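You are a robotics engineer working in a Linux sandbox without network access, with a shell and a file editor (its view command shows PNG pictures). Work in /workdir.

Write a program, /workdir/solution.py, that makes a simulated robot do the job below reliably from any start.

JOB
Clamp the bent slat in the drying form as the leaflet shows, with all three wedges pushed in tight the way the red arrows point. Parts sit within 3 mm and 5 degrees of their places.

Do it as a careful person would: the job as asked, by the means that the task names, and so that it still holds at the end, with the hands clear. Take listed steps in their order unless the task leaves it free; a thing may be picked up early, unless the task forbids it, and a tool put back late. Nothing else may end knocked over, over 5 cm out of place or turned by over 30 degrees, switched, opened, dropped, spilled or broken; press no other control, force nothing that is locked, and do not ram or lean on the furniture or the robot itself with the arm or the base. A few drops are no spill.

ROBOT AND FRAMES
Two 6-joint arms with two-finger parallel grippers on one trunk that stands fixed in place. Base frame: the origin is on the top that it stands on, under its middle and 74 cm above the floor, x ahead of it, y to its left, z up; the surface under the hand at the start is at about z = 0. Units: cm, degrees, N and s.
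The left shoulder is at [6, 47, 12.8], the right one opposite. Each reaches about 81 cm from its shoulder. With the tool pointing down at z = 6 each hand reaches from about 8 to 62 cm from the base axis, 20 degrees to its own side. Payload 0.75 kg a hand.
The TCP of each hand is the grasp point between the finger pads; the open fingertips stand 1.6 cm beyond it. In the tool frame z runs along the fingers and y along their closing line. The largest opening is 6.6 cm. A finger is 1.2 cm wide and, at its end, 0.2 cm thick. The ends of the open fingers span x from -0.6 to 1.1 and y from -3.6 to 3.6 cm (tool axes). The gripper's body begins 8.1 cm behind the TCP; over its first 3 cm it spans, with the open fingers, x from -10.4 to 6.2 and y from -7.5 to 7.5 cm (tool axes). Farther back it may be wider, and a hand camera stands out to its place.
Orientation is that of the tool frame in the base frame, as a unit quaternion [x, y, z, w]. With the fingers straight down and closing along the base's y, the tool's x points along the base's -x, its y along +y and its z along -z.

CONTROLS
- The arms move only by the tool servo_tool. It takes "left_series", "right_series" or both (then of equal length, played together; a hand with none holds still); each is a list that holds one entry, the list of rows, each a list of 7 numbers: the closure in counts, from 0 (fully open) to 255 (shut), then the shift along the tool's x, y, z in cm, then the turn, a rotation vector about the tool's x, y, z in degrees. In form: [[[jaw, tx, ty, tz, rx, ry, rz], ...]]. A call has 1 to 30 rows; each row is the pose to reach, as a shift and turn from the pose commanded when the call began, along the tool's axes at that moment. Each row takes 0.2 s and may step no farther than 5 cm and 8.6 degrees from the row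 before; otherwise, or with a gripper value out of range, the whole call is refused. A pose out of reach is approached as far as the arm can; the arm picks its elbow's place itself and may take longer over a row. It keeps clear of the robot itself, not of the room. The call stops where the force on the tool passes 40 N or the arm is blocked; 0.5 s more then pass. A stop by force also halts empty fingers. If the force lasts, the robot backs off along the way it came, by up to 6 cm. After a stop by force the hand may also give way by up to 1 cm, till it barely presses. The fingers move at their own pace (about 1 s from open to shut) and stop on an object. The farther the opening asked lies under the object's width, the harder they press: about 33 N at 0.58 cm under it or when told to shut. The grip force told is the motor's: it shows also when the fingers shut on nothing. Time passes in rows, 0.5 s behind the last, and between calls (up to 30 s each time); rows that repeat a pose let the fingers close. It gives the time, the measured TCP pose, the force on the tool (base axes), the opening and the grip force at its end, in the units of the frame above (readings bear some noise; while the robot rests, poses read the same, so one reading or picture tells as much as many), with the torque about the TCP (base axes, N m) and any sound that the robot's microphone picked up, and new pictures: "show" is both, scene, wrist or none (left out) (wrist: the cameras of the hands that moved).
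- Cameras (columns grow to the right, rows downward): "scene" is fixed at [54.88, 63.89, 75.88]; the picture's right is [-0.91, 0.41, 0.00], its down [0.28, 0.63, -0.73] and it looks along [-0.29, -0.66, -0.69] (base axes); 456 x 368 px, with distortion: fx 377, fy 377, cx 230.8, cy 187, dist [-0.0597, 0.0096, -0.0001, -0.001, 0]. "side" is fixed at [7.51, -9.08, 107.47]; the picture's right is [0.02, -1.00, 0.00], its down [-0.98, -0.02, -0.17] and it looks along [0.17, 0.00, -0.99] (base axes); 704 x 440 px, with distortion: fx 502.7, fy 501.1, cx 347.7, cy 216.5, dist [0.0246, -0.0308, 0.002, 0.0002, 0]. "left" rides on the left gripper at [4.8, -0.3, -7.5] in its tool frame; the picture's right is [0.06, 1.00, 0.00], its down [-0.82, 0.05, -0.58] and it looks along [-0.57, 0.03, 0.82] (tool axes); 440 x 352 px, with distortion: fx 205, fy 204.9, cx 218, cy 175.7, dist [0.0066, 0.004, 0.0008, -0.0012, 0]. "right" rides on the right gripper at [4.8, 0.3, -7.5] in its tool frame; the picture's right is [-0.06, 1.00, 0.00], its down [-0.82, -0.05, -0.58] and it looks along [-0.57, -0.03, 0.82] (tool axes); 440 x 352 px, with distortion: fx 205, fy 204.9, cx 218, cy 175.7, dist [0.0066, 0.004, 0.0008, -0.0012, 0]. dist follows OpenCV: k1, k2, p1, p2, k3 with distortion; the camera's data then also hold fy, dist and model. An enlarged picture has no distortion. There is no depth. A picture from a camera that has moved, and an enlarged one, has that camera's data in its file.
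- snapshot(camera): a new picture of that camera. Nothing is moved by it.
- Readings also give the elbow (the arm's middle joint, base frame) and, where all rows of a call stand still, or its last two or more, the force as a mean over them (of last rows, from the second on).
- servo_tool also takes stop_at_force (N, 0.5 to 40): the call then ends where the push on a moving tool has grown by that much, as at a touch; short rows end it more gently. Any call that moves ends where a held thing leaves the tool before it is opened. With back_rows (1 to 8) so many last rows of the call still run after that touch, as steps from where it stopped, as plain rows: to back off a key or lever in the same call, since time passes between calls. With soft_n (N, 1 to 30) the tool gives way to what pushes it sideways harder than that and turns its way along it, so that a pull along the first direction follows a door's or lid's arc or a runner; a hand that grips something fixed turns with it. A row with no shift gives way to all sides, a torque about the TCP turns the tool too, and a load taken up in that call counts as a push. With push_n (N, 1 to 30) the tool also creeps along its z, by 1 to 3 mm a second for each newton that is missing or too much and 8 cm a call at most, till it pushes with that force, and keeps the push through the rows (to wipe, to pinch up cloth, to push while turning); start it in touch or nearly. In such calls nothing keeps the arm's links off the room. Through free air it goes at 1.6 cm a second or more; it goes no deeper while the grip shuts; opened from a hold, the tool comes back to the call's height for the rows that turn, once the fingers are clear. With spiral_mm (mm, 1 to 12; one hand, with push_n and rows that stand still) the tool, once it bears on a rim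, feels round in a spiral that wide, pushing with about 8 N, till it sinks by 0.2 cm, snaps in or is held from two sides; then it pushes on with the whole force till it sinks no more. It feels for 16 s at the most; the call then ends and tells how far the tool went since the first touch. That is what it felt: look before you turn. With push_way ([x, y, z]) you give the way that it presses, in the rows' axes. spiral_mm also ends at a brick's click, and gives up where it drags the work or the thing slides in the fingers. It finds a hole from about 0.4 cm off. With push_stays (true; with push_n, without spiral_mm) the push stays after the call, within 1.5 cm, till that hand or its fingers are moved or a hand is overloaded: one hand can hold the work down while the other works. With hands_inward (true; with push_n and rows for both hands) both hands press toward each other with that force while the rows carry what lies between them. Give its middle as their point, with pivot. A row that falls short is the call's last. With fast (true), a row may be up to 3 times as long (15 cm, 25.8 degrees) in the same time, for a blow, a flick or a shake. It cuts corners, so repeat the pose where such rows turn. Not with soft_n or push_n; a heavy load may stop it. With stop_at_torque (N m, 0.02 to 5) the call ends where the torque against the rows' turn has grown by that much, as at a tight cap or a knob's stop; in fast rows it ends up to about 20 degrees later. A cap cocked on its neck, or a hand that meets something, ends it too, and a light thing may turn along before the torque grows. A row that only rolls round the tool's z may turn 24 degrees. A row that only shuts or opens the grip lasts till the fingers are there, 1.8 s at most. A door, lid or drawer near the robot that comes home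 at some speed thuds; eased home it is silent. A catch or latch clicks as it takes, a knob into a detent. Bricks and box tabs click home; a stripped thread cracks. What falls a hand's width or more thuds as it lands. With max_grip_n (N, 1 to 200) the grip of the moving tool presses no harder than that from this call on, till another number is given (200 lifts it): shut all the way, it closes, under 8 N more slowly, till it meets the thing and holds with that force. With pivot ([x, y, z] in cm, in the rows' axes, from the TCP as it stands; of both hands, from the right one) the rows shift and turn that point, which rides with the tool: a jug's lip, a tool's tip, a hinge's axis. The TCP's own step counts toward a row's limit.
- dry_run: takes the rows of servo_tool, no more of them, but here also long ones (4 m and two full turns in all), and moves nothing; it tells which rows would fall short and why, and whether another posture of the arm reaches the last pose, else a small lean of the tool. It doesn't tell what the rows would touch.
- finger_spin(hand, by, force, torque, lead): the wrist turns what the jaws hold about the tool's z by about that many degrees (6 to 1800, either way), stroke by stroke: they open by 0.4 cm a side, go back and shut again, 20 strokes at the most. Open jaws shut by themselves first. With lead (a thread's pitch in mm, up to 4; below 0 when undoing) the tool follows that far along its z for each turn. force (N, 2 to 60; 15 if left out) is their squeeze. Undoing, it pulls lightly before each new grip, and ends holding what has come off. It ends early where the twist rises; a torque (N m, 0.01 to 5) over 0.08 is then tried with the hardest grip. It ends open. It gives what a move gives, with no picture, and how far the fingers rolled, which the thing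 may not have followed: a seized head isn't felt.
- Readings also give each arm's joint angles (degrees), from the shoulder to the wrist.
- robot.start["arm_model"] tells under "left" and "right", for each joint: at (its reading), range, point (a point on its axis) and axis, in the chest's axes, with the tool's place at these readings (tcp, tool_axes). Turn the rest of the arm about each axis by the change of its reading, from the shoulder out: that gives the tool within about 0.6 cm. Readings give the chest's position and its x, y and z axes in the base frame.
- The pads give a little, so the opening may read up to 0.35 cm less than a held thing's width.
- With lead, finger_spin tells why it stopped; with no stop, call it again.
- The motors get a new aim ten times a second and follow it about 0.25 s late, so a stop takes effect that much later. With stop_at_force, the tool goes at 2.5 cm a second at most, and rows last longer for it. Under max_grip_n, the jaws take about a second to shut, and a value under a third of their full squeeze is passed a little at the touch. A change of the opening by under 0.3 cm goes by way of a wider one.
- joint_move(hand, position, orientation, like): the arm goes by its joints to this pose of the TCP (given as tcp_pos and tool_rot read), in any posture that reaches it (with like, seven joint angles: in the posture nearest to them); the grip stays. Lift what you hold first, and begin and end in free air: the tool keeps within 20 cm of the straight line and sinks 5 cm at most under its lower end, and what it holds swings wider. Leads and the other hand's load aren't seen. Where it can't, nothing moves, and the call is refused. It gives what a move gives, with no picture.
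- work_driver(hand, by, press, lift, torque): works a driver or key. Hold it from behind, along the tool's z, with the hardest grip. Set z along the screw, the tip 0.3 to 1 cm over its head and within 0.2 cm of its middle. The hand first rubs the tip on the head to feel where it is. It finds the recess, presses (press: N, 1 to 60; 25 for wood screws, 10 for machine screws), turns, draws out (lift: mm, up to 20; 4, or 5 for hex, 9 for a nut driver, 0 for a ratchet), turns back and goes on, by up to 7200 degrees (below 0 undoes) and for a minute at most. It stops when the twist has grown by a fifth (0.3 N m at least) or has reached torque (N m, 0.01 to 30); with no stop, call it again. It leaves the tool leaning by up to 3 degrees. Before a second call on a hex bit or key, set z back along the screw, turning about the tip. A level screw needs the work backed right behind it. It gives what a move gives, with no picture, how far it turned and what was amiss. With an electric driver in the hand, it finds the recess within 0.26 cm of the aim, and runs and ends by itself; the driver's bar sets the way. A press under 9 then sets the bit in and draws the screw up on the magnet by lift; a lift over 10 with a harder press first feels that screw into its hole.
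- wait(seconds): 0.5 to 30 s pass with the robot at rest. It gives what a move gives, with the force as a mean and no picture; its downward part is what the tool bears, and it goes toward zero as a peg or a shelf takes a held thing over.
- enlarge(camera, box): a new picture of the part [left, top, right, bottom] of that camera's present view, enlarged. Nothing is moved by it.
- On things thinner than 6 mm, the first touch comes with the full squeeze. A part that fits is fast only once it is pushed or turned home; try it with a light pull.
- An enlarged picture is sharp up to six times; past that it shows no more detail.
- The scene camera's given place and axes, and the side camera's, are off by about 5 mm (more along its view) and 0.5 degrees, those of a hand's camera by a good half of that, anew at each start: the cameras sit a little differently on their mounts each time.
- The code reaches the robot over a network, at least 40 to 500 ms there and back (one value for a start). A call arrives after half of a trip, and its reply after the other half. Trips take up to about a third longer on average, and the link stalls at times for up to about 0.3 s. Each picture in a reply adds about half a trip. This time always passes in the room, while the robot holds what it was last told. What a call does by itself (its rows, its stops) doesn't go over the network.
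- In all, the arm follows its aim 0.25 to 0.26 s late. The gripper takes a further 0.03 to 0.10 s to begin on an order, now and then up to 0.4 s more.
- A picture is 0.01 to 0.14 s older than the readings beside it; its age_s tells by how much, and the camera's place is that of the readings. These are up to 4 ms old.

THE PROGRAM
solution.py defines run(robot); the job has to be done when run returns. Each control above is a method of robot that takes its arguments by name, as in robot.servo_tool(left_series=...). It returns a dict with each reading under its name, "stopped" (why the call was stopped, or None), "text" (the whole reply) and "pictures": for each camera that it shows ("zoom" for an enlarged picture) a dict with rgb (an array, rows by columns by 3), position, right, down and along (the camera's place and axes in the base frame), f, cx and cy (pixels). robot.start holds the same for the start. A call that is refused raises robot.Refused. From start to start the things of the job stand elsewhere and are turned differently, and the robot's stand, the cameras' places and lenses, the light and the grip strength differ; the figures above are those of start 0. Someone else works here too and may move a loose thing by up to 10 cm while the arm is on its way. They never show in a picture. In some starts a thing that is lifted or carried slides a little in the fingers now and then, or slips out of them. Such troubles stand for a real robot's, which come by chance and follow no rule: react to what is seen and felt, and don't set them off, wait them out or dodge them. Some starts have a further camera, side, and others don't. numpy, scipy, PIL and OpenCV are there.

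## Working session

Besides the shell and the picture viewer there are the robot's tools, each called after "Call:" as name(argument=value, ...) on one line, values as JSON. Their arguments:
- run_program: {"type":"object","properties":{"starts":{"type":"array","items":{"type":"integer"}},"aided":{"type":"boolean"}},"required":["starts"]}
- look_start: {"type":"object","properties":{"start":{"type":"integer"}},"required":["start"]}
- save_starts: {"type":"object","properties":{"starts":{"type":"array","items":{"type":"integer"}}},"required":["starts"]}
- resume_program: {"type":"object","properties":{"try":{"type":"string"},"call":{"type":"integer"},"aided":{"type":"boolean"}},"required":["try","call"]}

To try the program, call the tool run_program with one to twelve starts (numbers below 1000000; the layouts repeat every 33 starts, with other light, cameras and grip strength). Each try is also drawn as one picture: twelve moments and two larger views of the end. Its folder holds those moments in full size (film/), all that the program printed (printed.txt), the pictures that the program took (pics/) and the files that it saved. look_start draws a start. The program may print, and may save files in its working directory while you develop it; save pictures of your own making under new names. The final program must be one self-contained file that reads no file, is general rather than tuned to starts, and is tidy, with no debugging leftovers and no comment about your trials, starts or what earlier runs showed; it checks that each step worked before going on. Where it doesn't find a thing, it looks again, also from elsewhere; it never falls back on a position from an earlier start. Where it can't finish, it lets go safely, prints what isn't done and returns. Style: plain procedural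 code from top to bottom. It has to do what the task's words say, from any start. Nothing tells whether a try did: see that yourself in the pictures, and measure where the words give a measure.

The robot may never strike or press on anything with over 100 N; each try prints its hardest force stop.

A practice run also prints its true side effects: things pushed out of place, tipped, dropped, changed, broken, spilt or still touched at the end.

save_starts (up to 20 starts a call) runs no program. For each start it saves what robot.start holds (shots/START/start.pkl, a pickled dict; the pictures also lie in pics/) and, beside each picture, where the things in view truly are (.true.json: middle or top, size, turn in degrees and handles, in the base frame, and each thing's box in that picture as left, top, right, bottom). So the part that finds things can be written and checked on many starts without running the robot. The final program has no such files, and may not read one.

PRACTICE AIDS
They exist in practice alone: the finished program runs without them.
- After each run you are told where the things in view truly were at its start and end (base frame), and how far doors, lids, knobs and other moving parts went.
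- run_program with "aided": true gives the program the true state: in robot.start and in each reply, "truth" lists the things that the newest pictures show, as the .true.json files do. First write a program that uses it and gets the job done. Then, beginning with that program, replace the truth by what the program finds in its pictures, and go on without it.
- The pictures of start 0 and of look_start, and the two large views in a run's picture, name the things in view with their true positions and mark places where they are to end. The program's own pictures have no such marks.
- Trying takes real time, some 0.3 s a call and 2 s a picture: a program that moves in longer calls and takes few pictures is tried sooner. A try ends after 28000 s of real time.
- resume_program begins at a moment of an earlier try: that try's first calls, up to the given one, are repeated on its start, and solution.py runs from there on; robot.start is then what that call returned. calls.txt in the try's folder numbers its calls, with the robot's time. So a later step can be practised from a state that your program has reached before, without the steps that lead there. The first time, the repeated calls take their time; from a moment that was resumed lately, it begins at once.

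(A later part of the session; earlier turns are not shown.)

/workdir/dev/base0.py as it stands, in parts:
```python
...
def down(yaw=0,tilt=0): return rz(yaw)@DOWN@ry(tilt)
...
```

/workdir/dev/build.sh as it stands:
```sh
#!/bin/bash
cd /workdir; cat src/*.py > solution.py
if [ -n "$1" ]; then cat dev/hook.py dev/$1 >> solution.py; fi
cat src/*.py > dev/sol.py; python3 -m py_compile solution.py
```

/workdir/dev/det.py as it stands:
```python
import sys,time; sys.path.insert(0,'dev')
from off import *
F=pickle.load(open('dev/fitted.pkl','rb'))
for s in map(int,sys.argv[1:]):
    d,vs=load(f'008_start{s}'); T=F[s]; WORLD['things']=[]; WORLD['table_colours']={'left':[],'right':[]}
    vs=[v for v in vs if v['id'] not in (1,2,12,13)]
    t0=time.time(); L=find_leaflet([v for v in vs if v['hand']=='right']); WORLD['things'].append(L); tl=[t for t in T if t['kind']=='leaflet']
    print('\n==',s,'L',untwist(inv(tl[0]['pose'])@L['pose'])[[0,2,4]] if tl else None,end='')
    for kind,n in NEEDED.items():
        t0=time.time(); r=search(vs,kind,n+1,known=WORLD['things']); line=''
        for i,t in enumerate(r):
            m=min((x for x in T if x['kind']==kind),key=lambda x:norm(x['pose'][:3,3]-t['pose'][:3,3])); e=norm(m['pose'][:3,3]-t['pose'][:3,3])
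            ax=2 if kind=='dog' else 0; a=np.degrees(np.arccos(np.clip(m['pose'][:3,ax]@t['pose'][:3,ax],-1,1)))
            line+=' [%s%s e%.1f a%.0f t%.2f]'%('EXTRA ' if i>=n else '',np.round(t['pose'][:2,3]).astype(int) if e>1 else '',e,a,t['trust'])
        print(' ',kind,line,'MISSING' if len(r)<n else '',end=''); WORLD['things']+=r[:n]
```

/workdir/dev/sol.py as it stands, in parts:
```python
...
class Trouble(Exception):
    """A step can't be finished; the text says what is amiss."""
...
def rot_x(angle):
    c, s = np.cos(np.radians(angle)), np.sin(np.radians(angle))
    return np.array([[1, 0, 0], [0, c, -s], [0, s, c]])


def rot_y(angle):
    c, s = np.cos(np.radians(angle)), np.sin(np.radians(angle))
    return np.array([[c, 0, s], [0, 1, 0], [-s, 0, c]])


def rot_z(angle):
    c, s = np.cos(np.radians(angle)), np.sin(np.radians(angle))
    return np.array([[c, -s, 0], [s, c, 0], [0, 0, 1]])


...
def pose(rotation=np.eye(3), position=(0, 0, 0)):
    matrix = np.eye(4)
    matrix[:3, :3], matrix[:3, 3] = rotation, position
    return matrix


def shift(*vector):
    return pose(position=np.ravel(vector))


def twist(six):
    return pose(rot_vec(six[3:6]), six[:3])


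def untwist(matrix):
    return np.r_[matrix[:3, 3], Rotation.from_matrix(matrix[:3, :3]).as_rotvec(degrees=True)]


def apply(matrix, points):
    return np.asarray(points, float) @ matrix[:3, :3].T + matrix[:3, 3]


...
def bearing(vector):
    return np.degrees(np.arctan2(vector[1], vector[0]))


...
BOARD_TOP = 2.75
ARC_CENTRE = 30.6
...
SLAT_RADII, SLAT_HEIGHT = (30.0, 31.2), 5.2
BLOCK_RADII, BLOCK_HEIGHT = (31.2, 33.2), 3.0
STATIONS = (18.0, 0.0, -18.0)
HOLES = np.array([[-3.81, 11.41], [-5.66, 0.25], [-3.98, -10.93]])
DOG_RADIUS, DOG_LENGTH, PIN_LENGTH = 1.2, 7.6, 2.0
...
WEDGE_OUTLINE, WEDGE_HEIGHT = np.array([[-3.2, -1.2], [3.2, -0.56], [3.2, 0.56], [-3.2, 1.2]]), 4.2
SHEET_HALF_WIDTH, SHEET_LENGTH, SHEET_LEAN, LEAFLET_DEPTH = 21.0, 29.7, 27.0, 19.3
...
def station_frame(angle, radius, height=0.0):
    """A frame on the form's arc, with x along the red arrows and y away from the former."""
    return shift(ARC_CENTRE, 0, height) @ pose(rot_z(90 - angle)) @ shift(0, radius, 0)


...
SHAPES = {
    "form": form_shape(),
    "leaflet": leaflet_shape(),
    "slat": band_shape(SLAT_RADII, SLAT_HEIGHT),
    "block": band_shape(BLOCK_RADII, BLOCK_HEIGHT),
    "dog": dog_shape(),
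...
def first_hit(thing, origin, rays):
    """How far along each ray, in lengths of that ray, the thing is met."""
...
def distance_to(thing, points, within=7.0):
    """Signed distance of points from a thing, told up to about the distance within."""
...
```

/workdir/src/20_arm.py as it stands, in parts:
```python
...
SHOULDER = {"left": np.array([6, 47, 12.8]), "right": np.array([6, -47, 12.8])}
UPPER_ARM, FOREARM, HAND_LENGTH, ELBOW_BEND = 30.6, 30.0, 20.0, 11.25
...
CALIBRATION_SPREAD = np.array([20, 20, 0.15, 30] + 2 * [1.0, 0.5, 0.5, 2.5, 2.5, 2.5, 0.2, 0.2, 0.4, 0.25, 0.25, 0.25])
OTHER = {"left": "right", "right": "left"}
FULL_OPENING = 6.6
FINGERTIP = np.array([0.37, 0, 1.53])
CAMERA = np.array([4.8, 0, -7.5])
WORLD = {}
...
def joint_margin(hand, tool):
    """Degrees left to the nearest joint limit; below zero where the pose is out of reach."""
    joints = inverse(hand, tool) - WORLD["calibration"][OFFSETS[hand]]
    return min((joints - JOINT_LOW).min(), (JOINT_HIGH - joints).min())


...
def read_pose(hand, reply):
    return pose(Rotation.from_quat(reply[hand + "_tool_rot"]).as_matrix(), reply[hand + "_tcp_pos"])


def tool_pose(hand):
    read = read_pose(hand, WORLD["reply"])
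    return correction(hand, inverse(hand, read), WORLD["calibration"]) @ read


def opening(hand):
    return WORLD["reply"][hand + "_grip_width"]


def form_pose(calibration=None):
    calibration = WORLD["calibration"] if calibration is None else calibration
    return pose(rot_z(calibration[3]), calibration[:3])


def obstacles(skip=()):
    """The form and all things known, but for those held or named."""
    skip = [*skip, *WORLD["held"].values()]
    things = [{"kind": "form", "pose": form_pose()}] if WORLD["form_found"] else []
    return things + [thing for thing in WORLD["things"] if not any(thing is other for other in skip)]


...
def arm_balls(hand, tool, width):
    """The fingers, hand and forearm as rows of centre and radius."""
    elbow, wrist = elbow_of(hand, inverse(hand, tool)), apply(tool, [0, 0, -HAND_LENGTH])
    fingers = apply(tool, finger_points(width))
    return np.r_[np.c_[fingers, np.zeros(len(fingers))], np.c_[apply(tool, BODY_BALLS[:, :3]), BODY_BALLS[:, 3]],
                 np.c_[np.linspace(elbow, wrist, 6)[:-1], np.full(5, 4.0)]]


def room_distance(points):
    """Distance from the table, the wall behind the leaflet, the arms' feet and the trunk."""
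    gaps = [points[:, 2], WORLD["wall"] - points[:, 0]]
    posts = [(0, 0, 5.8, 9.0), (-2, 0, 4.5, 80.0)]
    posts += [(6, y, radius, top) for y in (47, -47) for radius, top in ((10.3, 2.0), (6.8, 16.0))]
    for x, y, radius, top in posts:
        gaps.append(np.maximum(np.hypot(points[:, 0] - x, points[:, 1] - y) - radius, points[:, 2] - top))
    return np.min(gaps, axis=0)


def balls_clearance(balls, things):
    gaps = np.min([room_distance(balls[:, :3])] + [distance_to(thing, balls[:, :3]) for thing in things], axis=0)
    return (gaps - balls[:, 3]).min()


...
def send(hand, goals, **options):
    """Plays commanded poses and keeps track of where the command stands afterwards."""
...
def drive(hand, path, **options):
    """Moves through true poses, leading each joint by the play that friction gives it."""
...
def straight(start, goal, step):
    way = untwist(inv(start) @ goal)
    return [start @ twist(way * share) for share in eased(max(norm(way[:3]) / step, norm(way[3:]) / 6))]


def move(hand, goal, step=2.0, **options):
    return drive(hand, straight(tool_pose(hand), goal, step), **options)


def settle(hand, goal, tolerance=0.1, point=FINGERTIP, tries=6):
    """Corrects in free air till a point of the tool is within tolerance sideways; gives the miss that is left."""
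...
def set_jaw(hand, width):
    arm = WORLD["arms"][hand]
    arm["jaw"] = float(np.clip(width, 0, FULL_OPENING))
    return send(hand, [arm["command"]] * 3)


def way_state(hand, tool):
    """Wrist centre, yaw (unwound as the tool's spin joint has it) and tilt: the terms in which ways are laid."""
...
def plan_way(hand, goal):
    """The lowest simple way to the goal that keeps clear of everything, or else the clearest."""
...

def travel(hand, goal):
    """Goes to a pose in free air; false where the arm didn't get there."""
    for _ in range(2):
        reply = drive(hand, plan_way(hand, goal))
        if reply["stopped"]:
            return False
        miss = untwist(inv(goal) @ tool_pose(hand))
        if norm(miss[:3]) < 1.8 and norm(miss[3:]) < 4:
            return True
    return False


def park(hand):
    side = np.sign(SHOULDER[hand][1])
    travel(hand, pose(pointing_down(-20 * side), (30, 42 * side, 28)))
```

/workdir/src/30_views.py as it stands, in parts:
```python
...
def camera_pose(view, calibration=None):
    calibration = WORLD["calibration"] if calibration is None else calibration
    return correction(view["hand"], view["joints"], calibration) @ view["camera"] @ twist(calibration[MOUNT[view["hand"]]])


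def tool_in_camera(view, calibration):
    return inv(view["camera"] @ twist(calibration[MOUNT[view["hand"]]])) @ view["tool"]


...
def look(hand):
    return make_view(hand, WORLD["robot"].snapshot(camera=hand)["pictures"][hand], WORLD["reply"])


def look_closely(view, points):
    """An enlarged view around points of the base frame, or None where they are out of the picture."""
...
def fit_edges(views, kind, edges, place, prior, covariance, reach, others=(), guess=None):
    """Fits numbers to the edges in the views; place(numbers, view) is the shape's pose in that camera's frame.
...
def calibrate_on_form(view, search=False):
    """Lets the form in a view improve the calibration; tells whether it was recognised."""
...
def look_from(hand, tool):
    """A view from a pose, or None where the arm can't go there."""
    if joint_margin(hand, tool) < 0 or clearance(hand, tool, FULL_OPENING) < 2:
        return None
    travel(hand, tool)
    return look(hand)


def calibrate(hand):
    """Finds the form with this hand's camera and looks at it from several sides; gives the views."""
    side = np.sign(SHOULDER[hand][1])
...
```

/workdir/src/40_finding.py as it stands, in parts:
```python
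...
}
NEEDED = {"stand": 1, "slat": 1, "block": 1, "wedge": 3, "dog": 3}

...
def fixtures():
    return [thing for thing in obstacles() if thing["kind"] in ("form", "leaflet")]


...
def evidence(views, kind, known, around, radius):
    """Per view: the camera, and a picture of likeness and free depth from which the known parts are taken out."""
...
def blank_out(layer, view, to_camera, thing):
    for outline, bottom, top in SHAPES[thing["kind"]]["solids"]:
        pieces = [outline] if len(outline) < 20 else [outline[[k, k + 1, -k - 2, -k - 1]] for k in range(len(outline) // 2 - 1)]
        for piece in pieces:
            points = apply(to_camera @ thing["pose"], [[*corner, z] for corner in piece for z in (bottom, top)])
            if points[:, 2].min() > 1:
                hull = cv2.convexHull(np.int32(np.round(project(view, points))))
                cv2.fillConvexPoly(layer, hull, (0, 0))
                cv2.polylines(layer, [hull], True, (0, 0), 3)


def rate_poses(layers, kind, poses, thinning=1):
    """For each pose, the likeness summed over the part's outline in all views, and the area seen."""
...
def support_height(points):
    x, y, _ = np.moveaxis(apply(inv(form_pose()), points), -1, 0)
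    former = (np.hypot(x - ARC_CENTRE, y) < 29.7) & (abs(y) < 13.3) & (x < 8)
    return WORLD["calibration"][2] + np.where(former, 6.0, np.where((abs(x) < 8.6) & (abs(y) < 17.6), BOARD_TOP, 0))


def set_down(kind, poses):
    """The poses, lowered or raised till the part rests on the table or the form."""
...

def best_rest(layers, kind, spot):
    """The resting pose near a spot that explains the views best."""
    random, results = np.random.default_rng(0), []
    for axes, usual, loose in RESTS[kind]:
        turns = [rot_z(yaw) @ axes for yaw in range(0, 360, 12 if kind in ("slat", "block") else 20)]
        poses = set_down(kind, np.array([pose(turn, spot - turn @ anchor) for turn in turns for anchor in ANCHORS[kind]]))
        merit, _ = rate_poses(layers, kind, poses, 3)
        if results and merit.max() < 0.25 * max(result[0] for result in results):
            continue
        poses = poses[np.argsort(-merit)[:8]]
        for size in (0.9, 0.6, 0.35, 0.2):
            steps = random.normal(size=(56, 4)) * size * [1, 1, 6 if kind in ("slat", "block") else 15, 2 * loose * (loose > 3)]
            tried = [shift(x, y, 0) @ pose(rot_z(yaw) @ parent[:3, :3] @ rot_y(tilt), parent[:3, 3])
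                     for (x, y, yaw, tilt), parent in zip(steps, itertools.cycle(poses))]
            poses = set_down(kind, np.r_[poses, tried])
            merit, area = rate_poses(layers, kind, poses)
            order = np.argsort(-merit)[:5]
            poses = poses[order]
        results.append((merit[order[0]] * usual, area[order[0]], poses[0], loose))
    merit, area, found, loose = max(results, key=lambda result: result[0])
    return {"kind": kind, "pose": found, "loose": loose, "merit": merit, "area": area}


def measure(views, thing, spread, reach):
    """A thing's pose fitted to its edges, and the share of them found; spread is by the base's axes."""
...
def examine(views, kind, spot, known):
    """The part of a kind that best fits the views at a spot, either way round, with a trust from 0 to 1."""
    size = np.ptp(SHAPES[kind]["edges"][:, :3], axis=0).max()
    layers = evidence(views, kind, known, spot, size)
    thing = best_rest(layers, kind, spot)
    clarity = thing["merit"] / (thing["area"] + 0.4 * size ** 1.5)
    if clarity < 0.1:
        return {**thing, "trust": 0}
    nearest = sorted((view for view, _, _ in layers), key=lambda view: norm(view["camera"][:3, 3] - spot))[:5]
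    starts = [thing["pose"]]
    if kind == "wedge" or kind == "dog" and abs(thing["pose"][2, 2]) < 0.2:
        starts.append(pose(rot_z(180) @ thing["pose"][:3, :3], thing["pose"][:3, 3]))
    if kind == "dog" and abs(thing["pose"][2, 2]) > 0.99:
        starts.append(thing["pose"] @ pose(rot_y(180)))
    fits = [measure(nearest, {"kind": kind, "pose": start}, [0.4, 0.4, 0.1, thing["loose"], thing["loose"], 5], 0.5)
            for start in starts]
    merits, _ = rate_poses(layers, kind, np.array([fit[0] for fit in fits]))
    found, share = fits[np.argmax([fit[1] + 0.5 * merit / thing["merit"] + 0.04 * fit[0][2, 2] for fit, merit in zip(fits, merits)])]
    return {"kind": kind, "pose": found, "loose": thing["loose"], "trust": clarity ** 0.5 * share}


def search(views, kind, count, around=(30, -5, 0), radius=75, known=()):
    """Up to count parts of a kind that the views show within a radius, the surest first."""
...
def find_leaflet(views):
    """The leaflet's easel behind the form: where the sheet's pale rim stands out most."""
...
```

```bash
cd /workdir && python3 - <<'E'
p='src/40_finding.py'; s=open(p).read()
s=s.replace('''                cv2.fillConvexPoly(layer, hull, (0, 0))
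                cv2.polylines(layer, [hull], True, (0, 0), 3)''','''                cv2.fillConvexPoly(layer, hull, (-0.3, 500))
                cv2.polylines(layer, [hull], True, (-0.3, 500), 3)''')
s=s.replace('''            steps = random.normal(size=(56, 4)) * size * [1, 1, 6 if kind in ("slat", "block") else 15, 2 * loose * (loose > 3)]
            tried = [shift(x, y, 0) @ pose(rot_z(yaw) @ parent[:3, :3] @ rot_y(tilt), parent[:3, 3])
                     for (x, y, yaw, tilt), parent in zip(steps, itertools.cycle(poses))]''','''            steps = random.normal(size=(56, 5)) * size * ([0.5, 0.5, 3, 0, 6 * (usual == 1)] if kind in BANDS else
                                                          [1, 1, 15, 2 * loose * (loose > 3), 0])
            tried = [shift(x, y, 0) @ pose(rot_z(yaw) @ parent[:3, :3] @ rot_y(tilt), parent[:3, 3]) @ along_arc(slide)
                     for (x, y, yaw, tilt, slide), parent in zip(steps, itertools.cycle(poses))]''')
s=s.replace('''12 if kind in ("slat", "block") else 20''','''12 if kind in BANDS else 20''')
s=s.replace('''NEEDED = {''','''BANDS = ("slat", "block")
NEEDED = {''')
s=s.replace('''def best_rest(''','''def along_arc(angle):
    """Slides a slat or block along its own curve."""
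    return shift(31.4, 0, 0) @ pose(rot_z(angle)) @ shift(-31.4, 0, 0)


def best_rest(''')
s=s.replace('''    if kind == "dog" and abs(thing["pose"][2, 2]) > 0.99:''','''    if kind in BANDS and thing["pose"][2, 2] > 0.9:
        starts += [thing["pose"] @ along_arc(angle) for angle in (-1.6, 1.6)]
    if kind == "dog" and abs(thing["pose"][2, 2]) > 0.99:''')
s=s.replace('''    found, share = fits[np.argmax([fit[1] + 0.5 * merit / thing["merit"] + 0.04 * fit[0][2, 2] for fit, merit in zip(fits, merits)])]''','''    found, share = fits[np.argmax([fit[1] + merit / thing["merit"] + 0.04 * fit[0][2, 2] for fit, merit in zip(fits, merits)])]''')
open(p,'w').write(s)
p='src/20_arm.py'; s=open(p).read()
s=s.replace('''gaps = [points[:, 2], WORLD["wall"] - points[:, 0]]''','''gaps = [points[:, 2] - WORLD["calibration"][2], WORLD["wall"] - points[:, 0]]''')
old=s[s.index("def travel("):]
new='''def travel(hand, goal):
    """Goes to a pose in free air."""
    for _ in range(2):
        stopped = drive(hand, plan_way(hand, goal))["stopped"]
        miss = untwist(inv(goal) @ tool_pose(hand))
        if stopped:
            raise Trouble(f"the {hand} arm was stopped on its way: {stopped}")
        if norm(miss[:3]) < 1.8 and norm(miss[3:]) < 4:
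            return
    WORLD["shunned"].append((hand, goal))
    raise Trouble(f"the {hand} arm doesn't get to where it was sent")


def parking_pose(hand):
    side = np.sign(SHOULDER[hand][1])
    return pose(pointing_down(-20 * side), (30, 42 * side, 28))


def park(hand):
    if norm(tool_pose(hand)[:3, 3] - parking_pose(hand)[:3, 3]) > 3:
        travel(hand, parking_pose(hand))
'''
s=s.replace(old,new)
open(p,'w').write(s)
E
cat > src/50_planning.py <<'E'


# ---------------------------------------------------------------- choosing grips and postures
# A grip is the tool's pose in the part's frame, with the part's width between the fingers.

def make_grip(axes, tip, width):
    return {"pose": pose(axes, np.array(tip) - axes @ FINGERTIP), "width": width}


def top_grips(yaws, tilts, tip, width):
    return [make_grip(pointing_down(yaw, tilt), tip, width) for yaw in yaws for tilt in tilts]


GRIPS = {
    "slat": top_grips((90, 270), range(-35, 36, 7), (0, 0, SLAT_HEIGHT / 2 - 2.2), 1.2),
    "block": top_grips((90, 270), range(-35, 36, 7), (0, 0, BLOCK_HEIGHT / 2 - 1.9), 2.0),
    "stand": [grip for x in (0, -3.5, 3.5, -6.5, 6.5) for grip in top_grips((0, 180), (-20, 0, 20), (x, 0, 0), 3.6)],
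    "wedge": top_grips((0, 180), range(-48, 49, 8), (-1.0, 0, WEDGE_HEIGHT / 2 - 0.95), 1.96)
    + [make_grip(axes, axes[:, 2] * 0.25 - [1, 0, 0], WEDGE_HEIGHT)
       for axes in (rot_x(-90) @ pointing_down(yaw, tilt) for yaw in (0, 180) for tilt in range(-48, 49, 16))],
    "dog": [make_grip(axes, axes[:, 2] * 0.6 + [0, 0, 1.7 if abs(axes[2, 2]) > 0.5 else 0.9], 2 * DOG_RADIUS)
            for axes in (pointing_down(0, tilt) for tilt in (0, 12, -12, 24, -24, 36, -36, 45, -45, 54, -54,
                                                             70, -70, 90, -90, 110, -110, 135, -135, 180))],
}
SYMMETRIES = {"slat": [np.eye(4)], "block": [np.eye(4)], "stand": [np.eye(4)], "wedge": [np.eye(4), pose(rot_x(180))],
              "dog": [pose(rot_z(angle)) for angle in range(0, 360, 15)]}


def above(tool, height, back=0.0):
    return shift(0, 0, height) @ tool @ shift(0, 0, -back)


def clearing_height(kind, placed, tool):
    """How far the tool must rise for its fingertips to clear the part that they grip."""
    top = apply(placed, SHAPES[kind]["edges"][:, :3])[:, 2].max()
    return min(top - apply(tool, FINGERTIP)[2] + 1.0, 5.5)


def posture_cost(hand, tool):
    """Grows near the joints' limits, at long reach, near the other arm and near poses that have failed."""
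    margin = joint_margin(hand, tool)
    if margin < 2:
        return np.inf
    reach = norm(apply(tool, [0, 0, -HAND_LENGTH]) - SHOULDER[hand])
    crowding = max(0, 28 - norm(tool[:2, 3] - parking_pose(OTHER[hand])[:2, 3]))
    failed = sum(side == hand and norm(untwist(inv(other) @ tool) / [9, 9, 9, 25, 25, 25]) < 1 for side, other in WORLD["shunned"])
    return 0.12 * max(0, 14 - margin) + (max(0, reach - 49) / 6.5) ** 2 + 0.5 * crowding + 6 * failed


def room_cost(hand, tool, width, things, handled=()):
    """Grows as the fingers come near other things, or the rest of the arm near anything."""
    balls = arm_balls(hand, tool, width)
    fingers = balls_clearance(balls[balls[:, 3] == 0], things)
    body = balls_clearance(balls[balls[:, 3] > 0], [*things, *handled])
    return np.inf if fingers < 0.03 or body < 0.7 else 5 * max(0, 0.6 - fingers) + 1.2 * max(0, 2.5 - body)


def stances(kind, placed, things, margins, only=None):
    """For each hand and grip, the best way to hold a part at a pose: cost, tool pose, part's pose and opening."""
    best, part = {}, {"kind": kind, "pose": placed}
    for hand, (number, grip) in itertools.product(SHOULDER, enumerate(GRIPS[kind])):
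        options = []
        for twin in (placed @ symmetry for symmetry in SYMMETRIES[kind]) if only is None or (hand, number) in only else ():
            tool = twin @ grip["pose"]
            if abs(tool[2, 1]) < 0.15 and tool[2, 2] < -0.55:
                cost = posture_cost(hand, tool) + 7 * (1 + tool[2, 2])
                if cost < np.inf:
                    high = above(tool, clearing_height(kind, placed, tool), 4)
                    options.append((cost + 0.5 * posture_cost(hand, high), tool, twin, high))
        for cost, tool, twin, high in sorted(options, key=lambda option: option[0]):
            if cost >= best.get((hand, number), [np.inf])[0]:
                break
            for extra, margin in enumerate(margins):
                width = min(grip["width"] + margin, FULL_OPENING)
                total = cost + 1.5 * extra + room_cost(hand, tool, width, things, [part])
                if total < best.get((hand, number), [np.inf])[0] and room_cost(hand, high, width, things) < np.inf:
                    best[hand, number] = (total, tool, twin, width)
    return best


def pair_up(picks, puts):
    """The cheapest hand and grip that serve both to pick a part up and to put it down."""
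    plans = [{"cost": picks[key][0] + puts[key][0], "hand": key[0], "grip": key[1], "from": picks[key][2],
              "opening": picks[key][3], "to": puts[key][2]} for key in picks if key in puts]
    return min(plans, key=lambda plan: plan["cost"], default={"cost": np.inf})


def free_spots(thing, count):
    """Open places on the table to set a part down on, within easy reach of an arm."""
    size = 16 if thing["kind"] in BANDS else 7
    spots = np.array([[x, y, 3.0] for x in range(12, 50, 3) for y in range(-48, 49, 3)])
    room = np.min([room_distance(spots + [0, 0, 0.1]) + 100 * (spots[:, 0] > 26)]
                  + [distance_to(other, spots, 20) for other in obstacles([thing])], axis=0)
    feet = np.min([norm(spots[:, :2] - shoulder[:2], axis=1) for shoulder in SHOULDER.values()], axis=0)
    room = np.min([distance_to(other, spots, 20) for other in obstacles([thing])] + [feet - 11, norm(spots[:, :2], axis=1) - 6], axis=0)
    merit = np.minimum(room - size, 3) - 0.04 * norm(spots - thing["pose"][:3, 3], axis=1) - 0.1 * abs(feet - 33)
    merit[room < size - 2.5] = -np.inf
    chosen = []
    while len(chosen) < count and merit.max() > -np.inf:
        chosen.append(spots[merit.argmax()])
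        merit[norm(spots - chosen[-1], axis=1) < 13] = -np.inf
    return chosen


def interim_poses(thing):
    """Stable poses in which a part may be set down to be gripped anew."""
    kind, upright = thing["kind"], thing["pose"][2, 2] > 0.97
    rests = [np.eye(3)] if upright or kind not in ("dog", "wedge") else [rot_y(90 if kind == "dog" else -90), np.eye(3)]
    if kind == "dog" and not upright:
        rests.pop()
    for spot, axes in itertools.product(free_spots(thing, 4), rests):
        for yaw in range(0, 360, 360 if kind == "dog" and upright else 45):
            yield set_down(kind, pose(rot_z(yaw) @ axes, spot)[None])[0]


def plan_carry(thing, goal, by_way=True):
    """How to bring a part to its goal; where one grip won't do it well, the plan leads to an interim pose."""
    kind, things = thing["kind"], obstacles([thing])
    picks, puts = stances(kind, thing["pose"], things, (1.6, 0.7)), stances(kind, goal, things, (0.7,))
    plan = {**pair_up(picks, puts), "final": True}
    if plan["cost"] > 14 and by_way and picks and puts:
        for interim in interim_poses(thing):
            holds = stances(kind, interim, things, (1.6,), {*picks, *puts})
            first, second = pair_up(picks, holds), pair_up(holds, puts)
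            if first["cost"] + second["cost"] + 6 < plan["cost"]:
                plan = {**first, "cost": first["cost"] + second["cost"] + 6, "final": False}
    return plan


def plan_push(thing, spot, direction, length, hands):
    """Hand and tool pose with the shut fingertips leading at a spot, to push along a level direction."""
    things, options = obstacles([thing]), []
    for hand, (yaw, lead), more, lean in itertools.product(hands, ((180, 16), (0, 25), (90, 29), (270, 29)), (0, 8), (0, -15, 15, -30, 30)):
        axes = rot_z(bearing(direction)) @ rot_x(lean) @ rot_y(-lead - more) @ pointing_down(yaw)
        front = {180: [0.86, 0, 0], 0: [-0.12, 0, 0], 90: [0.37, -0.15, 0], 270: [0.37, 0.15, 0]}[yaw]
        tool = pose(axes, spot - axes @ (np.array(front) + [0, 0, FINGERTIP[2]]))
        stroke = [shift(direction * reach) @ tool for reach in (-0.7, length)]
        cost = sum(posture_cost(hand, end) for end in (*stroke, above(stroke[0], 5))) / 2 + 7 * (1 + tool[2, 2])
        options.append((cost + 0.004 * abs(way_state(hand, tool)[3] - way_state(hand, tool_pose(hand))[3])
                        + 1.5 * (hand != hands[0]), hand, tool, stroke))
    best = (np.inf, None, None)
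    for cost, hand, tool, stroke in sorted(options, key=lambda option: option[0]):
        if cost < best[0]:
            cost += max(room_cost(hand, end, 0, things, [thing]) for end in stroke)
            best = min(best, (cost, hand, tool), key=lambda option: option[0])
    if best[0] == np.inf:
        raise Trouble(f"no hand has room to push the {thing['kind']}")
    return best[1:]


def plan_look(spot, distance, hands, unlike=()):
    """Hand and tool pose whose camera shows a spot from a distance, from another side than the poses unlike."""
    options, things = [], obstacles()
    for hand, yaw, tilt in itertools.product(hands, range(0, 360, 20), (-20, 0, 18)):
        axes = pointing_down(yaw, tilt)
        eye = spot - axes @ [-0.31, 0, 0.95] * distance
        tool = pose(axes, eye - axes @ CAMERA)
        cost = posture_cost(hand, tool) + 0.02 * abs(tilt - 5) + 2 * (hand != hands[0])
        cost += 0.006 * abs(way_state(hand, tool)[3] - way_state(hand, tool_pose(hand))[3])
        options.append((cost + sum(max(0, 5 - norm(untwist(inv(other) @ tool)[3:]) / 20) for other in unlike), hand, tool, eye))
    for cost, hand, tool, eye in sorted(options, key=lambda option: option[0]):
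        if cost < np.inf and balls_clearance(arm_balls(hand, tool, FULL_OPENING), things) > 2.5:
            if min(first_hit(thing, eye, (spot - eye)[None])[0] for thing in fixtures()) > 1 - 1 / distance:
                return hand, tool
    raise Trouble("no camera can be brought to look there")
E
python3 - <<'E'
p='/workdir/src/50_planning.py'; s=open(p).read()
s=s.replace('''    room = np.min([room_distance(spots + [0, 0, 0.1]) + 100 * (spots[:, 0] > 26)]
                  + [distance_to(other, spots, 20) for other in obstacles([thing])], axis=0)
''','')
s=s.replace('''    rests = [np.eye(3)] if upright or kind not in ("dog", "wedge") else [rot_y(90 if kind == "dog" else -90), np.eye(3)]
    if kind == "dog" and not upright:
        rests.pop()
''','''    rests = [np.eye(3)] if upright else {"dog": [rot_y(90)], "wedge": [np.eye(3), rot_y(-90)]}.get(kind, [])
''')
open(p,'w').write(s)
E
cat > src/60_handling.py <<'E'


# ---------------------------------------------------------------- keeping track of the parts

SURVEY = {"right": [(16, -20, 29, 70, 15), (18, -24, 29, 130, 5), (25, -33, 30, 30, 12), (24, -52, 30, -20, 10),
                    (38, -46, 30, 0, 0), (42, -32, 30, 0, 0), (38, -17, 29, 10, 0)],
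          "left": [(36, 12, 29, -20, 0), (40, 32, 30, 0, 0), (24, 36, 30, -10, 10), (20, 18, 29, -50, 15)]}


def take_over(hand):
    """Gets the other arm out of this one's way."""
    park(OTHER[hand])


def look_at(spot, distance, hands=None, unlike=()):
    hands = hands or sorted(SHOULDER, key=lambda hand: norm(tool_pose(hand)[:2, 3] - spot[:2]))
    hand, tool = plan_look(spot, distance, hands, unlike)
    take_over(hand)
    set_jaw(hand, FULL_OPENING)
    travel(hand, tool)
    return look(hand)


def survey(hand):
    take_over(hand)
    set_jaw(hand, FULL_OPENING)
    views = [look_from(hand, pose(pointing_down(yaw, tilt), position)) for *position, yaw, tilt in SURVEY[hand]]
    return [view for view in views if view]


def others_than(thing):
    return [other for other in WORLD["things"] if other is not thing and not any(other is held for held in WORLD["held"].values())]


def look_for(thing, radius=14, tries=3):
    """Seeks a part around where it was last known, from one side after another; tells whether it was found."""
    views, spot = [], thing["pose"][:3, 3] * [1, 1, 0]
    spot[2] = support_height(spot) + 1.5
    for _ in range(tries):
        views.append(look_at(spot, 36 if thing["kind"] in BANDS else 29, unlike=[view["tool"] for view in views]))
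        found = search(views, thing["kind"], 1, spot, radius, others_than(thing))
        if found and found[0]["trust"] > (0.55 if len(views) == 1 and thing["kind"] not in BANDS else 0.36) and (
                len(views) > 1 or thing["kind"] not in BANDS):
            thing.update(found[0])
            return True
    return False


def take_stock(views):
    """Finds all parts that aren't in their places yet, with more looks at doubtful ones and for missing ones."""
    spots = [np.array([x, y, 2.0]) for x, y in ((50, -14), (52, -38), (20, -52), (8, -12), (32, -27), (48, 6), (14, 8),
                                                (12, -30), (36, -52), (42, 38), (20, 26))]
    while True:
        WORLD["things"] = [thing for thing in WORLD["things"] if thing.get("settled") or thing["kind"] == "leaflet"]
        missing = []
        for kind, count in NEEDED.items():
            count -= sum(thing["kind"] == kind for thing in WORLD["things"])
            found = search(views, kind, count, known=WORLD["things"]) if count else []
            WORLD["things"] += found
            missing += [kind] * (count - len(found))
        for thing in [thing for thing in WORLD["things"] if thing.get("trust", 1) < 0.36 and not thing.get("settled")]:
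            if not look_for(thing, 5, 2):
                WORLD["things"] = [other for other in WORLD["things"] if other is not thing]
                missing.append(thing["kind"])
        missing = [kind for kind in missing if kind != "stand"]
        if not missing:
            return
        if not spots:
            raise Trouble("not found: " + ", ".join(missing))
        for spot in spots[:6]:
            try:
                views = views + [look_at(spot, 27)]
            except Trouble as trouble:
                print("a look was left out:", trouble)
        spots = spots[6:]


def find_again(thing):
    if not look_for(thing):
        take_stock(survey("right") + survey("left"))


def lies_as_known(views, thing, reach):
    """Refines a part's pose from near views; false where it isn't there."""
    placed, share = measure(views, thing, [0.5, 0.5, 0.15, thing["loose"], thing["loose"], 4], reach)
    merit, area = rate_poses(evidence(views, thing["kind"], (), placed[:3, 3], 15), thing["kind"], placed[None])
    there = share > 0.45 and merit[0] > 0.05 * area[0]
    if there:
        thing["pose"] = placed
    return there


def corners_of(thing):
    edges = SHAPES[thing["kind"]]["edges"]
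    return apply(thing["pose"], edges[::len(edges) // 40, :3])


def with_close_up(view, thing):
    close = None if thing["kind"] in BANDS else look_closely(view, corners_of(thing))
    return [close or view]


def form_as_seen(view):
    """The form's pose for a hand that stands where this view was taken."""
    to_camera, form = inv(camera_pose(view)), form_pose()
    others = [*WORLD["things"]]
    numbers, _, share, found = fit_edges([view], "form", SHAPES["form"]["edges"], lambda trial, _: to_camera @ form @ twist(trial),
                                         np.zeros(6), np.diag(np.square([0.3, 0.3, 0.2, 0.2, 0.2, 0.4])), 0.5, others)
    return form @ twist(numbers) if share > 0.55 and found > 30 else form


# ---------------------------------------------------------------- picking up and putting down

def pick_up(thing, plan):
    """Grips and lifts a part; false where it turns out to lie otherwise than the plan assumes."""
    hand, grip, kind = plan["hand"], GRIPS[thing["kind"]][plan["grip"]], thing["kind"]
    twin, planned = inv(thing["pose"]) @ plan["from"], thing["pose"]
    height = clearing_height(kind, planned, plan["from"] @ grip["pose"])
    take_over(hand)
    set_jaw(hand, FULL_OPENING if room_cost(hand, above(plan["from"] @ grip["pose"], height, 4), FULL_OPENING, obstacles()) < 1 else plan["opening"])
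    travel(hand, above(plan["from"] @ grip["pose"], height, 4))
    view = look(hand)
    if kind in BANDS:
        there = lies_as_known([view], thing, 0.8)
    else:
        found = search([view], kind, 1, planned[:3, 3], 3, others_than(thing))
        there = bool(found) and found[0]["trust"] > 0.3
        if there and norm(found[0]["pose"][:3, 2] - planned[:3, 2]) < 0.1 and kind == "dog":
            found[0]["pose"][:3, :3] = planned[:3, :3]
        thing.update(found[0] if there else {})
    if not there:
        find_again(thing)
        return False
    change = untwist(inv(planned) @ thing["pose"])
    if norm(change[:3]) > 1.5 or norm(change[3:]) > 12:
        return False
    set_jaw(hand, plan["opening"])
    move(hand, above(thing["pose"] @ twin @ grip["pose"], height))
    if not lies_as_known(with_close_up(look(hand), thing), thing, 0.4):
        move(hand, above(tool_pose(hand), 4))
        find_again(thing)
        return False
    tool = thing["pose"] @ twin @ grip["pose"]
    settle(hand, above(tool, height), 0.15)
    if move(hand, tool, 1.2)["stopped"] or settle(hand, tool, 0.12, tries=4) > 0.5:
        WORLD["shunned"].append((hand, tool))
        raise Trouble(f"the fingers don't get round the {kind}")
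    offset = untwist(inv(tool_pose(hand)) @ tool)
    set_jaw(hand, 0)
    thing["pose"] = thing["pose"] @ twin
    thing["in_hand"] = twist(offset * [1, 0, 1, 0, 1, 0]) @ inv(grip["pose"])
    thing["width"], thing["settled"], WORLD["held"][hand] = grip["width"], False, thing
    check_hold(hand)
    move(hand, above(tool_pose(hand), 3.5), 1.5)
    check_hold(hand)
    return True


def check_hold(hand):
    thing = WORLD["held"][hand]
    if not -0.75 < opening(hand) - thing["width"] < 0.5:
        raise Trouble(f"the {thing['kind']} isn't in the fingers")


def measure_in_hand(hand, reach=0.8):
    """Sees how the part now sits in the fingers; gives the view."""
    thing, view = WORLD["held"][hand], look(hand)
    check_hold(hand)
    start, tip = thing["in_hand"], shift(FINGERTIP)
    thing["pose"] = tool_pose(hand) @ start
    views = with_close_up(view, thing)
    numbers, _, share, found = fit_edges(
        views, thing["kind"], SHAPES[thing["kind"]]["edges"],
        lambda trial, seen: tool_in_camera(seen, WORLD["calibration"]) @ tip @ twist(trial) @ inv(tip) @ start,
        np.zeros(6), np.diag(np.square([0.3, 0.06, 0.3, 2, 4, 2])), reach)
    if share < 0.4 or found < 15:
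        raise Trouble(f"the {thing['kind']} can't be made out in the hand")
    thing["in_hand"] = tip @ twist(numbers) @ inv(tip) @ start
    thing["pose"] = tool_pose(hand) @ thing["in_hand"]
    return view


def tool_for(hand, placed):
    return placed @ inv(WORLD["held"][hand]["in_hand"])


def carry_over(hand, placed, height):
    """Brings the held part over a pose, and corrects for how it sits in the hand and how the form is seen."""
    travel(hand, above(tool_for(hand, placed), height))
    seen = form_as_seen(measure_in_hand(hand)) @ inv(form_pose())
    move(hand, above(tool_for(hand, seen @ placed), height))
    return seen


def lower(hand, placed, tolerance, point=(0, 0, 0)):
    """Moves the held part to a pose in free air, exact to a tolerance at one of its points."""
    tool = tool_for(hand, placed)
    if move(hand, tool, 1.2)["stopped"]:
        raise Trouble(f"the {WORLD['held'][hand]['kind']} met something on its way down")
    settle(hand, tool, tolerance, apply(WORLD["held"][hand]["in_hand"], point))
    check_hold(hand)


def let_go(hand):
    """Opens the fingers a little and draws them up and off."""
    thing = WORLD["held"].pop(hand)
    thing["pose"], thing["loose"] = tool_pose(hand) @ thing["in_hand"], 1.0
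    set_jaw(hand, thing["width"] + 0.7)
    tool = tool_pose(hand)
    height = clearing_height(thing["kind"], thing["pose"], tool)
    drive(hand, straight(tool, above(tool, height), 1.2) + straight(above(tool, height), above(tool, height, 4), 2))


def set_aside(hand, placed):
    carry_over(hand, placed, 3.5)
    lower(hand, above(placed, 0.5), 0.2)
    move(hand, above(tool_for(hand, placed), -0.15), 0.6)
    let_go(hand)


def press(hand, direction, force, rows=10, **options):
    """Lets the tool creep along a direction till it pushes with a force."""
    way = tool_pose(hand)[:3, :3].T @ direction
    return send(hand, [WORLD["arms"][hand]["command"]] * rows, push_n=force, push_way=[float(part) for part in way], **options)


def push_home(thing, point, direction, length, force, hands):
    """Pushes with shut fingertips on a point of a part, which has about length to go, till it bears with a force."""
    hand, tool = plan_push(thing, apply(thing["pose"], point), direction, length, hands)
    behind = shift(-0.7 * direction) @ tool
    take_over(hand)
    set_jaw(hand, 0)
    travel(hand, above(behind, clearing_height(thing["kind"], thing["pose"], behind)))
    settle(hand, above(behind, clearing_height(thing["kind"], thing["pose"], behind)), 0.2)
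    if move(hand, behind, 1.2)["stopped"] or settle(hand, behind, 0.15, tries=3) > 0.6:
        raise Trouble(f"the fingers don't get behind the {thing['kind']}")
    move(hand, shift(max(length - 0.3, 0) * direction) @ tool, 0.6)
    press(hand, direction, force)
    went = (apply(tool_pose(hand), FINGERTIP) - apply(tool, FINGERTIP)) @ direction
    thing["pose"] = shift(went * direction) @ thing["pose"]
    behind = shift((went - 0.7) * direction) @ tool
    move(hand, behind, 1.0)
    move(hand, above(behind, 6))
    return hand
E
cat > src/90_run.py <<'E'


# ---------------------------------------------------------------- the job
# Places are given in the form's frame. A station is one hole with its arrow, dog and wedge.

SET_DOWN_GAP = {"slat": 1.6, "block": 3.1}
WEDGE_ANGLE = np.degrees(np.arctan(0.1))


def place_of(kind, station=None):
    if kind == "slat":
        return shift(ARC_CENTRE - np.mean(SLAT_RADII), 0, BOARD_TOP + SLAT_HEIGHT / 2)
    if kind == "block":
        return shift(ARC_CENTRE - np.mean(BLOCK_RADII), 0, BOARD_TOP + BLOCK_HEIGHT / 2)
    if kind == "dog":
        return shift(*HOLES[station], BOARD_TOP - PIN_LENGTH + DOG_LENGTH / 2)
    return wedge_place(station, 0, 0)


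def wedge_place(station, short, gap):
    """A wedge with one face along the block, that far short of tight and that far off the block."""
    face = station_frame(STATIONS[station], BLOCK_RADII[1] + gap, BOARD_TOP + WEDGE_HEIGHT / 2)
    return face @ shift(0.5 - short, 0.875, 0) @ pose(rot_z(-WEDGE_ANGLE))


def first_place(kind, station):
    """Where a part is let go of, before it is pushed home."""
    if kind in BANDS:
        return shift(-SET_DOWN_GAP[kind], 0, 0) @ place_of(kind)
    return place_of(kind, station) if kind == "dog" else wedge_place(station, 3.0, 0.28)


def fetch(kind, goal):
    """Picks up the handiest loose part of a kind with a grip that suits the goal; gives hand and goal for that grip."""
    for _ in range(7):
        loose = [thing for thing in WORLD["things"] if thing["kind"] == kind and not thing.get("settled")]
        plans = [(plan_carry(thing, goal, False), thing) for thing in loose]
        if min(plan["cost"] for plan, _ in plans) > 14:
            plans = [(plan_carry(thing, goal), thing) for thing in loose]
        plan, thing = min(plans, key=lambda entry: entry[0]["cost"])
        if plan["cost"] == np.inf:
            raise Trouble(f"there is no way to grip the {kind} and bring it to its place")
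        if pick_up(thing, plan):
            if plan["final"]:
                return plan["hand"], plan["to"]
            set_aside(plan["hand"], plan["to"])
    raise Trouble(f"the {kind} can't be picked up")


def error_of(thing, station, distance, hands):
    """Looks at a part on the form; gives its shift and turn from its place, in that place's axes."""
    place = place_of(thing["kind"], station)
    view = look_at(apply(form_pose(), place[:3, 3]), distance, hands)
    form = form_as_seen(view)
    thing["loose"] = 2.0
    if not lies_as_known(with_close_up(view, thing), thing, 0.7):
        raise Trouble(f"the {thing['kind']} isn't seen where it was put")
    error = untwist(inv(form @ place) @ thing["pose"])
    thing["pose"] = form_pose() @ inv(form) @ thing["pose"]
    return error


def lay_band(kind):
    """Stands the slat or the block on the board and pushes it against what is behind it."""
    hand, goal = fetch(kind, form_pose() @ first_place(kind, None))
    thing, hands = WORLD["held"][hand], [hand, OTHER[hand]]
    goal = carry_over(hand, goal, 4.5) @ goal
    lower(hand, above(goal, 0.7), 0.1)
    move(hand, above(tool_for(hand, goal), -0.2), 0.6)
    let_go(hand)
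    error = error_of(thing, None, 30, hands)
    height = SLAT_HEIGHT if kind == "slat" else BLOCK_HEIGHT
    push_home(thing, [-thing["width"] / 2, 0, 1.3 - height / 2], form_pose()[:3, 0], -error[0], 4, hands)
    error = error_of(thing, None, 30, hands)
    thing["settled"] = True


def set_dog(station):
    hand, goal = fetch("dog", form_pose() @ first_place("dog", station))
    thing, tip = WORLD["held"][hand], (0, 0, -DOG_LENGTH / 2)
    seen = carry_over(hand, goal, PIN_LENGTH + 3.5)
    lower(hand, above(seen @ goal, PIN_LENGTH + 0.7), 0.15, tip)
    goal = form_as_seen(measure_in_hand(hand, 0.3)) @ inv(form_pose()) @ goal
    lower(hand, above(goal, PIN_LENGTH + 0.4), 0.07, tip)
    move(hand, above(tool_for(hand, goal), PIN_LENGTH - 1.0), 0.4)
    left = (inv(goal) @ tool_pose(hand) @ thing["in_hand"])[2, 3]
    if left > PIN_LENGTH - 0.55:
        press(hand, np.array([0, 0, -1.0]), 8, spiral_mm=5)
    else:
        move(hand, above(tool_for(hand, goal), -0.2), 0.5)
    let_go(hand)
    error = error_of(thing, station, 21, [hand, OTHER[hand]])
    thing["settled"] = True


def drive_wedge(thing, station, force, hands):
    error = error_of(thing, station, 21, hands)
    direction = (form_pose() @ place_of("wedge", station))[:3, 0]
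    push_home(thing, [-3.2, 0, -0.2], direction, max(-error[0] - 0.3, 0), force, hands)


def set_wedge(station):
    hand, goal = fetch("wedge", form_pose() @ first_place("wedge", station))
    thing, tip = WORLD["held"][hand], (3.2, 0, 0)
    turn = inv(form_pose() @ first_place("wedge", station)) @ goal
    entry = form_pose() @ wedge_place(station, 4.6, 0.45) @ turn
    seen = carry_over(hand, entry, 4.5)
    lower(hand, above(seen @ entry, 3.5), 0.1, tip)
    lower(hand, above(seen @ entry, 0.3), 0.12, tip)
    move(hand, above(tool_for(hand, seen @ goal), 0.2), 0.6)
    move(hand, above(tool_for(hand, seen @ goal), -0.1), 0.6)
    let_go(hand)
    drive_wedge(thing, station, 5, ["right", "left"])
    thing["settled"] = True
    return thing


def begin(robot):
    WORLD.clear()
    WORLD.update(robot=robot, reply=robot.start, things=[], held={}, shunned=[], form_found=False, wall=np.inf,
                 calibration=np.r_[30.0, -5.0, np.zeros(26)], covariance=np.diag(CALIBRATION_SPREAD ** 2),
                 table_colours={hand: [] for hand in SHOULDER},
                 arms={hand: {"command": read_pose(hand, robot.start), "bias": np.zeros(6), "jaw": FULL_OPENING}
                       for hand in SHOULDER})


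def get_bearings():
    """Calibrates both arms on the form, and finds the leaflet and the parts."""
    views = []
    for hand in ("right", "left"):
        take_over(hand)
        views += calibrate(hand)[:1]
        views += survey(hand)
        if hand == "right":
            WORLD["things"].append(find_leaflet(views))
            WORLD["wall"] = apply(WORLD["things"][0]["pose"], [LEAFLET_DEPTH + 2, 0, 0])[0]
        for view in views:
            if view["hand"] == hand:
                calibrate_on_form(view)
    take_stock(views)


def do_job():
    get_bearings()
    lay_band("slat")
    lay_band("block")
    for station in range(3):
        set_dog(station)
    wedges = [set_wedge(station) for station in range(3)]
    for station, wedge in enumerate(wedges):
        drive_wedge(wedge, station, 15, ["right", "left"])
    for station, wedge in enumerate(wedges):
        error_of(wedge, station, 21, ["right", "left"])
    park("right")
    park("left")
E
python3 - <<'E'
p='/workdir/src/30_views.py'; s=open(p).read()
s=s.replace('''    travel(hand, tool)
    return look(hand)
''','''    try:
        travel(hand, tool)
    except Trouble as trouble:
        print("a look is taken from another place than meant:", trouble)
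    return look(hand)
''')
open(p,'w').write(s)
E
cat > dev/hook.py <<'E'


# ======== development hooks
import pickle, sys, time, traceback, functools
np.set_printoptions(precision=2, suppress=True, linewidth=200)
OUT = open('out.txt', 'w')
def say(*a): print('%6.1f' % WORLD.get('reply', {}).get('time_s', 0), *a, file=OUT, flush=True)
def print(*a, _p=print, **k):
    if 'file' not in k: say('PRINT', *a)
    _p(*a, **k)
def dump(name, **kw):
    W = {k: v for k, v in WORLD.items() if k not in ('robot', 'reply', 'views')}
    W['reply'] = {k: v for k, v in WORLD['reply'].items() if k != 'pictures'}
    pickle.dump(dict(W=W, **kw), open(name + '.pkl', 'wb'))
VIEWS, FITS = [], []
def brief(m): return '%s yaw %.1f tilt %.1f' % (m[:3, 3], bearing(m[:3, 0]), np.degrees(np.arccos(np.clip(abs(m[2, 2]), -1, 1))))
def wrapped(name, after=None, before=None):
    f = globals()[name]
    def g(*a, **k):
        c = before(*a, **k) if before else None
        t = time.process_time(); r = f(*a, **k); WORLD['cpu'] = time.process_time() - t
        if after: after(r, c, *a, **k)
        return r
    globals()[name] = g
def _mv(v, c, hand, picture, reply):
    v['id'] = len(VIEWS); VIEWS.append((hand, picture, {k: x for k, x in reply.items() if k != 'pictures'}))
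wrapped('make_view', _mv)
def _fit(r, c, views, kind, edges, place, *a, **k):
    WORLD['fit'] = 'v%s share %.2f n %d' % ([v['id'] for v in views], r[2], r[3])
    if kind and len(views) < 3: FITS.append((kind, [(v['id'], place(r[0], v)) for v in views], r[2], r[3]))
wrapped('fit_edges', _fit)
wrapped('send', lambda r, c, hand, goals, **o: (r['stopped'] or o) and say('    send', hand, {k: v for k, v in o.items() if k != 'push_way'}, 'moved', tool_pose(hand)[:3, 3] - c, 'F', r[hand + '_contact_force'], (r['stopped'] or '')[:160], [l for l in r['text'].split('\n') if 'spiral' in l or 'sound' in l][:2]), lambda hand, *a, **k: tool_pose(hand)[:3, 3])
wrapped('settle', lambda r, c, hand, goal, *a, **k: r > 0.15 and say('    settle', hand, 'left %.2f' % r, tool_pose(hand)[:3, 3] - goal[:3, 3], 'in %.1f s' % (WORLD['reply']['time_s'] - c)), lambda *a, **k: WORLD['reply']['time_s'])
wrapped('search', lambda r, c, views, kind, *a, **k: say('  search', kind, [v['id'] for v in views][:4], ['%s t%.2f' % (brief(t['pose']), t['trust']) for t in r], 'cpu %.1f' % WORLD['cpu']))
wrapped('plan_carry', lambda r, c, thing, *a: say('  plan', thing['kind'], thing['pose'][:3, 3], 'cost %.1f' % r['cost'], r.get('hand'), r.get('grip'), r.get('final'), 'cpu %.1f' % WORLD['cpu']))
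wrapped('pick_up', lambda r, c, thing, plan: say(' pick', thing['kind'], r, 'opening', opening(plan['hand'])), lambda thing, plan: say(' PICK', thing['kind'], plan['hand'], brief(plan['from'] @ GRIPS[thing['kind']][plan['grip']]['pose']), '->', brief(plan['to'] @ GRIPS[thing['kind']][plan['grip']]['pose'])))
wrapped('lies_as_known', lambda r, c, views, thing, reach: say('   lies', thing['kind'], r, WORLD['fit'], 'change', untwist(inv(c) @ thing['pose'])), lambda views, thing, reach: thing['pose'])
wrapped('measure_in_hand', lambda r, c, hand, *a: say('   in hand', WORLD['fit'], 'change', untwist(shift(-FINGERTIP) @ WORLD['held'][hand]['in_hand'] @ inv(c) @ shift(FINGERTIP)), 'opening', opening(hand)), lambda hand, *a: WORLD['held'][hand]['in_hand'])
wrapped('form_as_seen', lambda r, c, view: say('   form', WORLD['fit'], untwist(inv(form_pose()) @ r)))
wrapped('error_of', lambda r, c, thing, station, *a: say(' ERROR', thing['kind'], station, r))
wrapped('plan_push', lambda r, c, thing, spot, d, length, *a, **k: say(' push', thing['kind'], r[0], brief(r[1]), 'length %.2f' % length))
wrapped('let_go', None, lambda hand: say(' let go', hand, brief(inv(form_pose()) @ tool_pose(hand) @ WORLD['held'][hand]['in_hand']), 'F', WORLD['reply'][hand + '_contact_force']))
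def guarded(robot, fn):
    try: fn(robot)
    except Exception: traceback.print_exc(file=OUT); print(traceback.format_exc()[-300:])
    finally:
        say('form', WORLD['calibration'][:4], 'cpu %.0f' % time.process_time()); dump('end', views=VIEWS, fits=FITS, truth=robot.start.get('truth')); OUT.flush()
E
cat > dev/t_job.py <<'E'
def job(robot):
    begin(robot); do_job()
def run(robot): guarded(robot, job)
E
dev/build.sh t_job.py
```

```text
(no output)
```

Call:
run_program(starts=[7], aided=true)

```text
start 7: the program ran to its end; ended at 225 s after 109 calls; force stops 0; side effects: none; picture: runs/010_start7/film.png
truly, at the start (base frame, cm): bent slat middle [36.0, 22.5, 2.6], turned -173.0 degrees; curved clamping block middle [43.6, 38.8, 1.5], turned -17.0 degrees; bench dog middle [24.5, -15.8, 3.8], turned -104.0 degrees; wedge middle [37.9, -42.3, 2.1], turned 67.0 degrees; bench dog middle [48.6, -4.6, 3.8], turned -50.0 degrees; wedge middle [18.5, -25.0, 2.1], turned -156.0 degrees; bench dog middle [19.1, -11.2, 3.8], turned -174.0 degrees; wedge middle [28.3, -37.3, 2.1], turned 153.0 degrees; dog stand middle [35.0, -25.0, 1.3], turned -90.0 degrees; leaflet middle [62.7, -1.5, 13.3], turned -90.0 degrees
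truly, at the end (base frame, cm): bent slat middle [36.5, -1.3, 5.4], turned -90.0 degrees; curved clamping block middle [31.9, -1.5, 4.3], turned -90.0 degrees; bench dog middle [24.5, -15.8, 3.8], turned -104.0 degrees; wedge middle [37.9, -42.3, 2.1], turned 67.0 degrees; bench dog middle [48.6, -4.6, 3.8], turned -50.0 degrees; wedge middle [18.5, -25.0, 2.1], turned -156.0 degrees; bench dog middle [19.1, -11.2, 3.8], turned -174.0 degrees; wedge middle [28.3, -37.3, 2.1], turned 153.0 degrees; dog stand middle [35.0, -25.0, 1.3], turned -90.0 degrees; leaflet middle [62.7, -1.5, 13.3], turned -90.0 degrees
   t = time.process_time(); r = f(*a, **k); WORLD['cpu'] = time.process_time() - t
                                 ~^^^^^^^^^
  File "solution.py", line 1573, in error_of
    raise Trouble(f"the {thing['kind']} isn't seen where it was put")
<run_path>.Trouble: the block isn't seen where it was put
```

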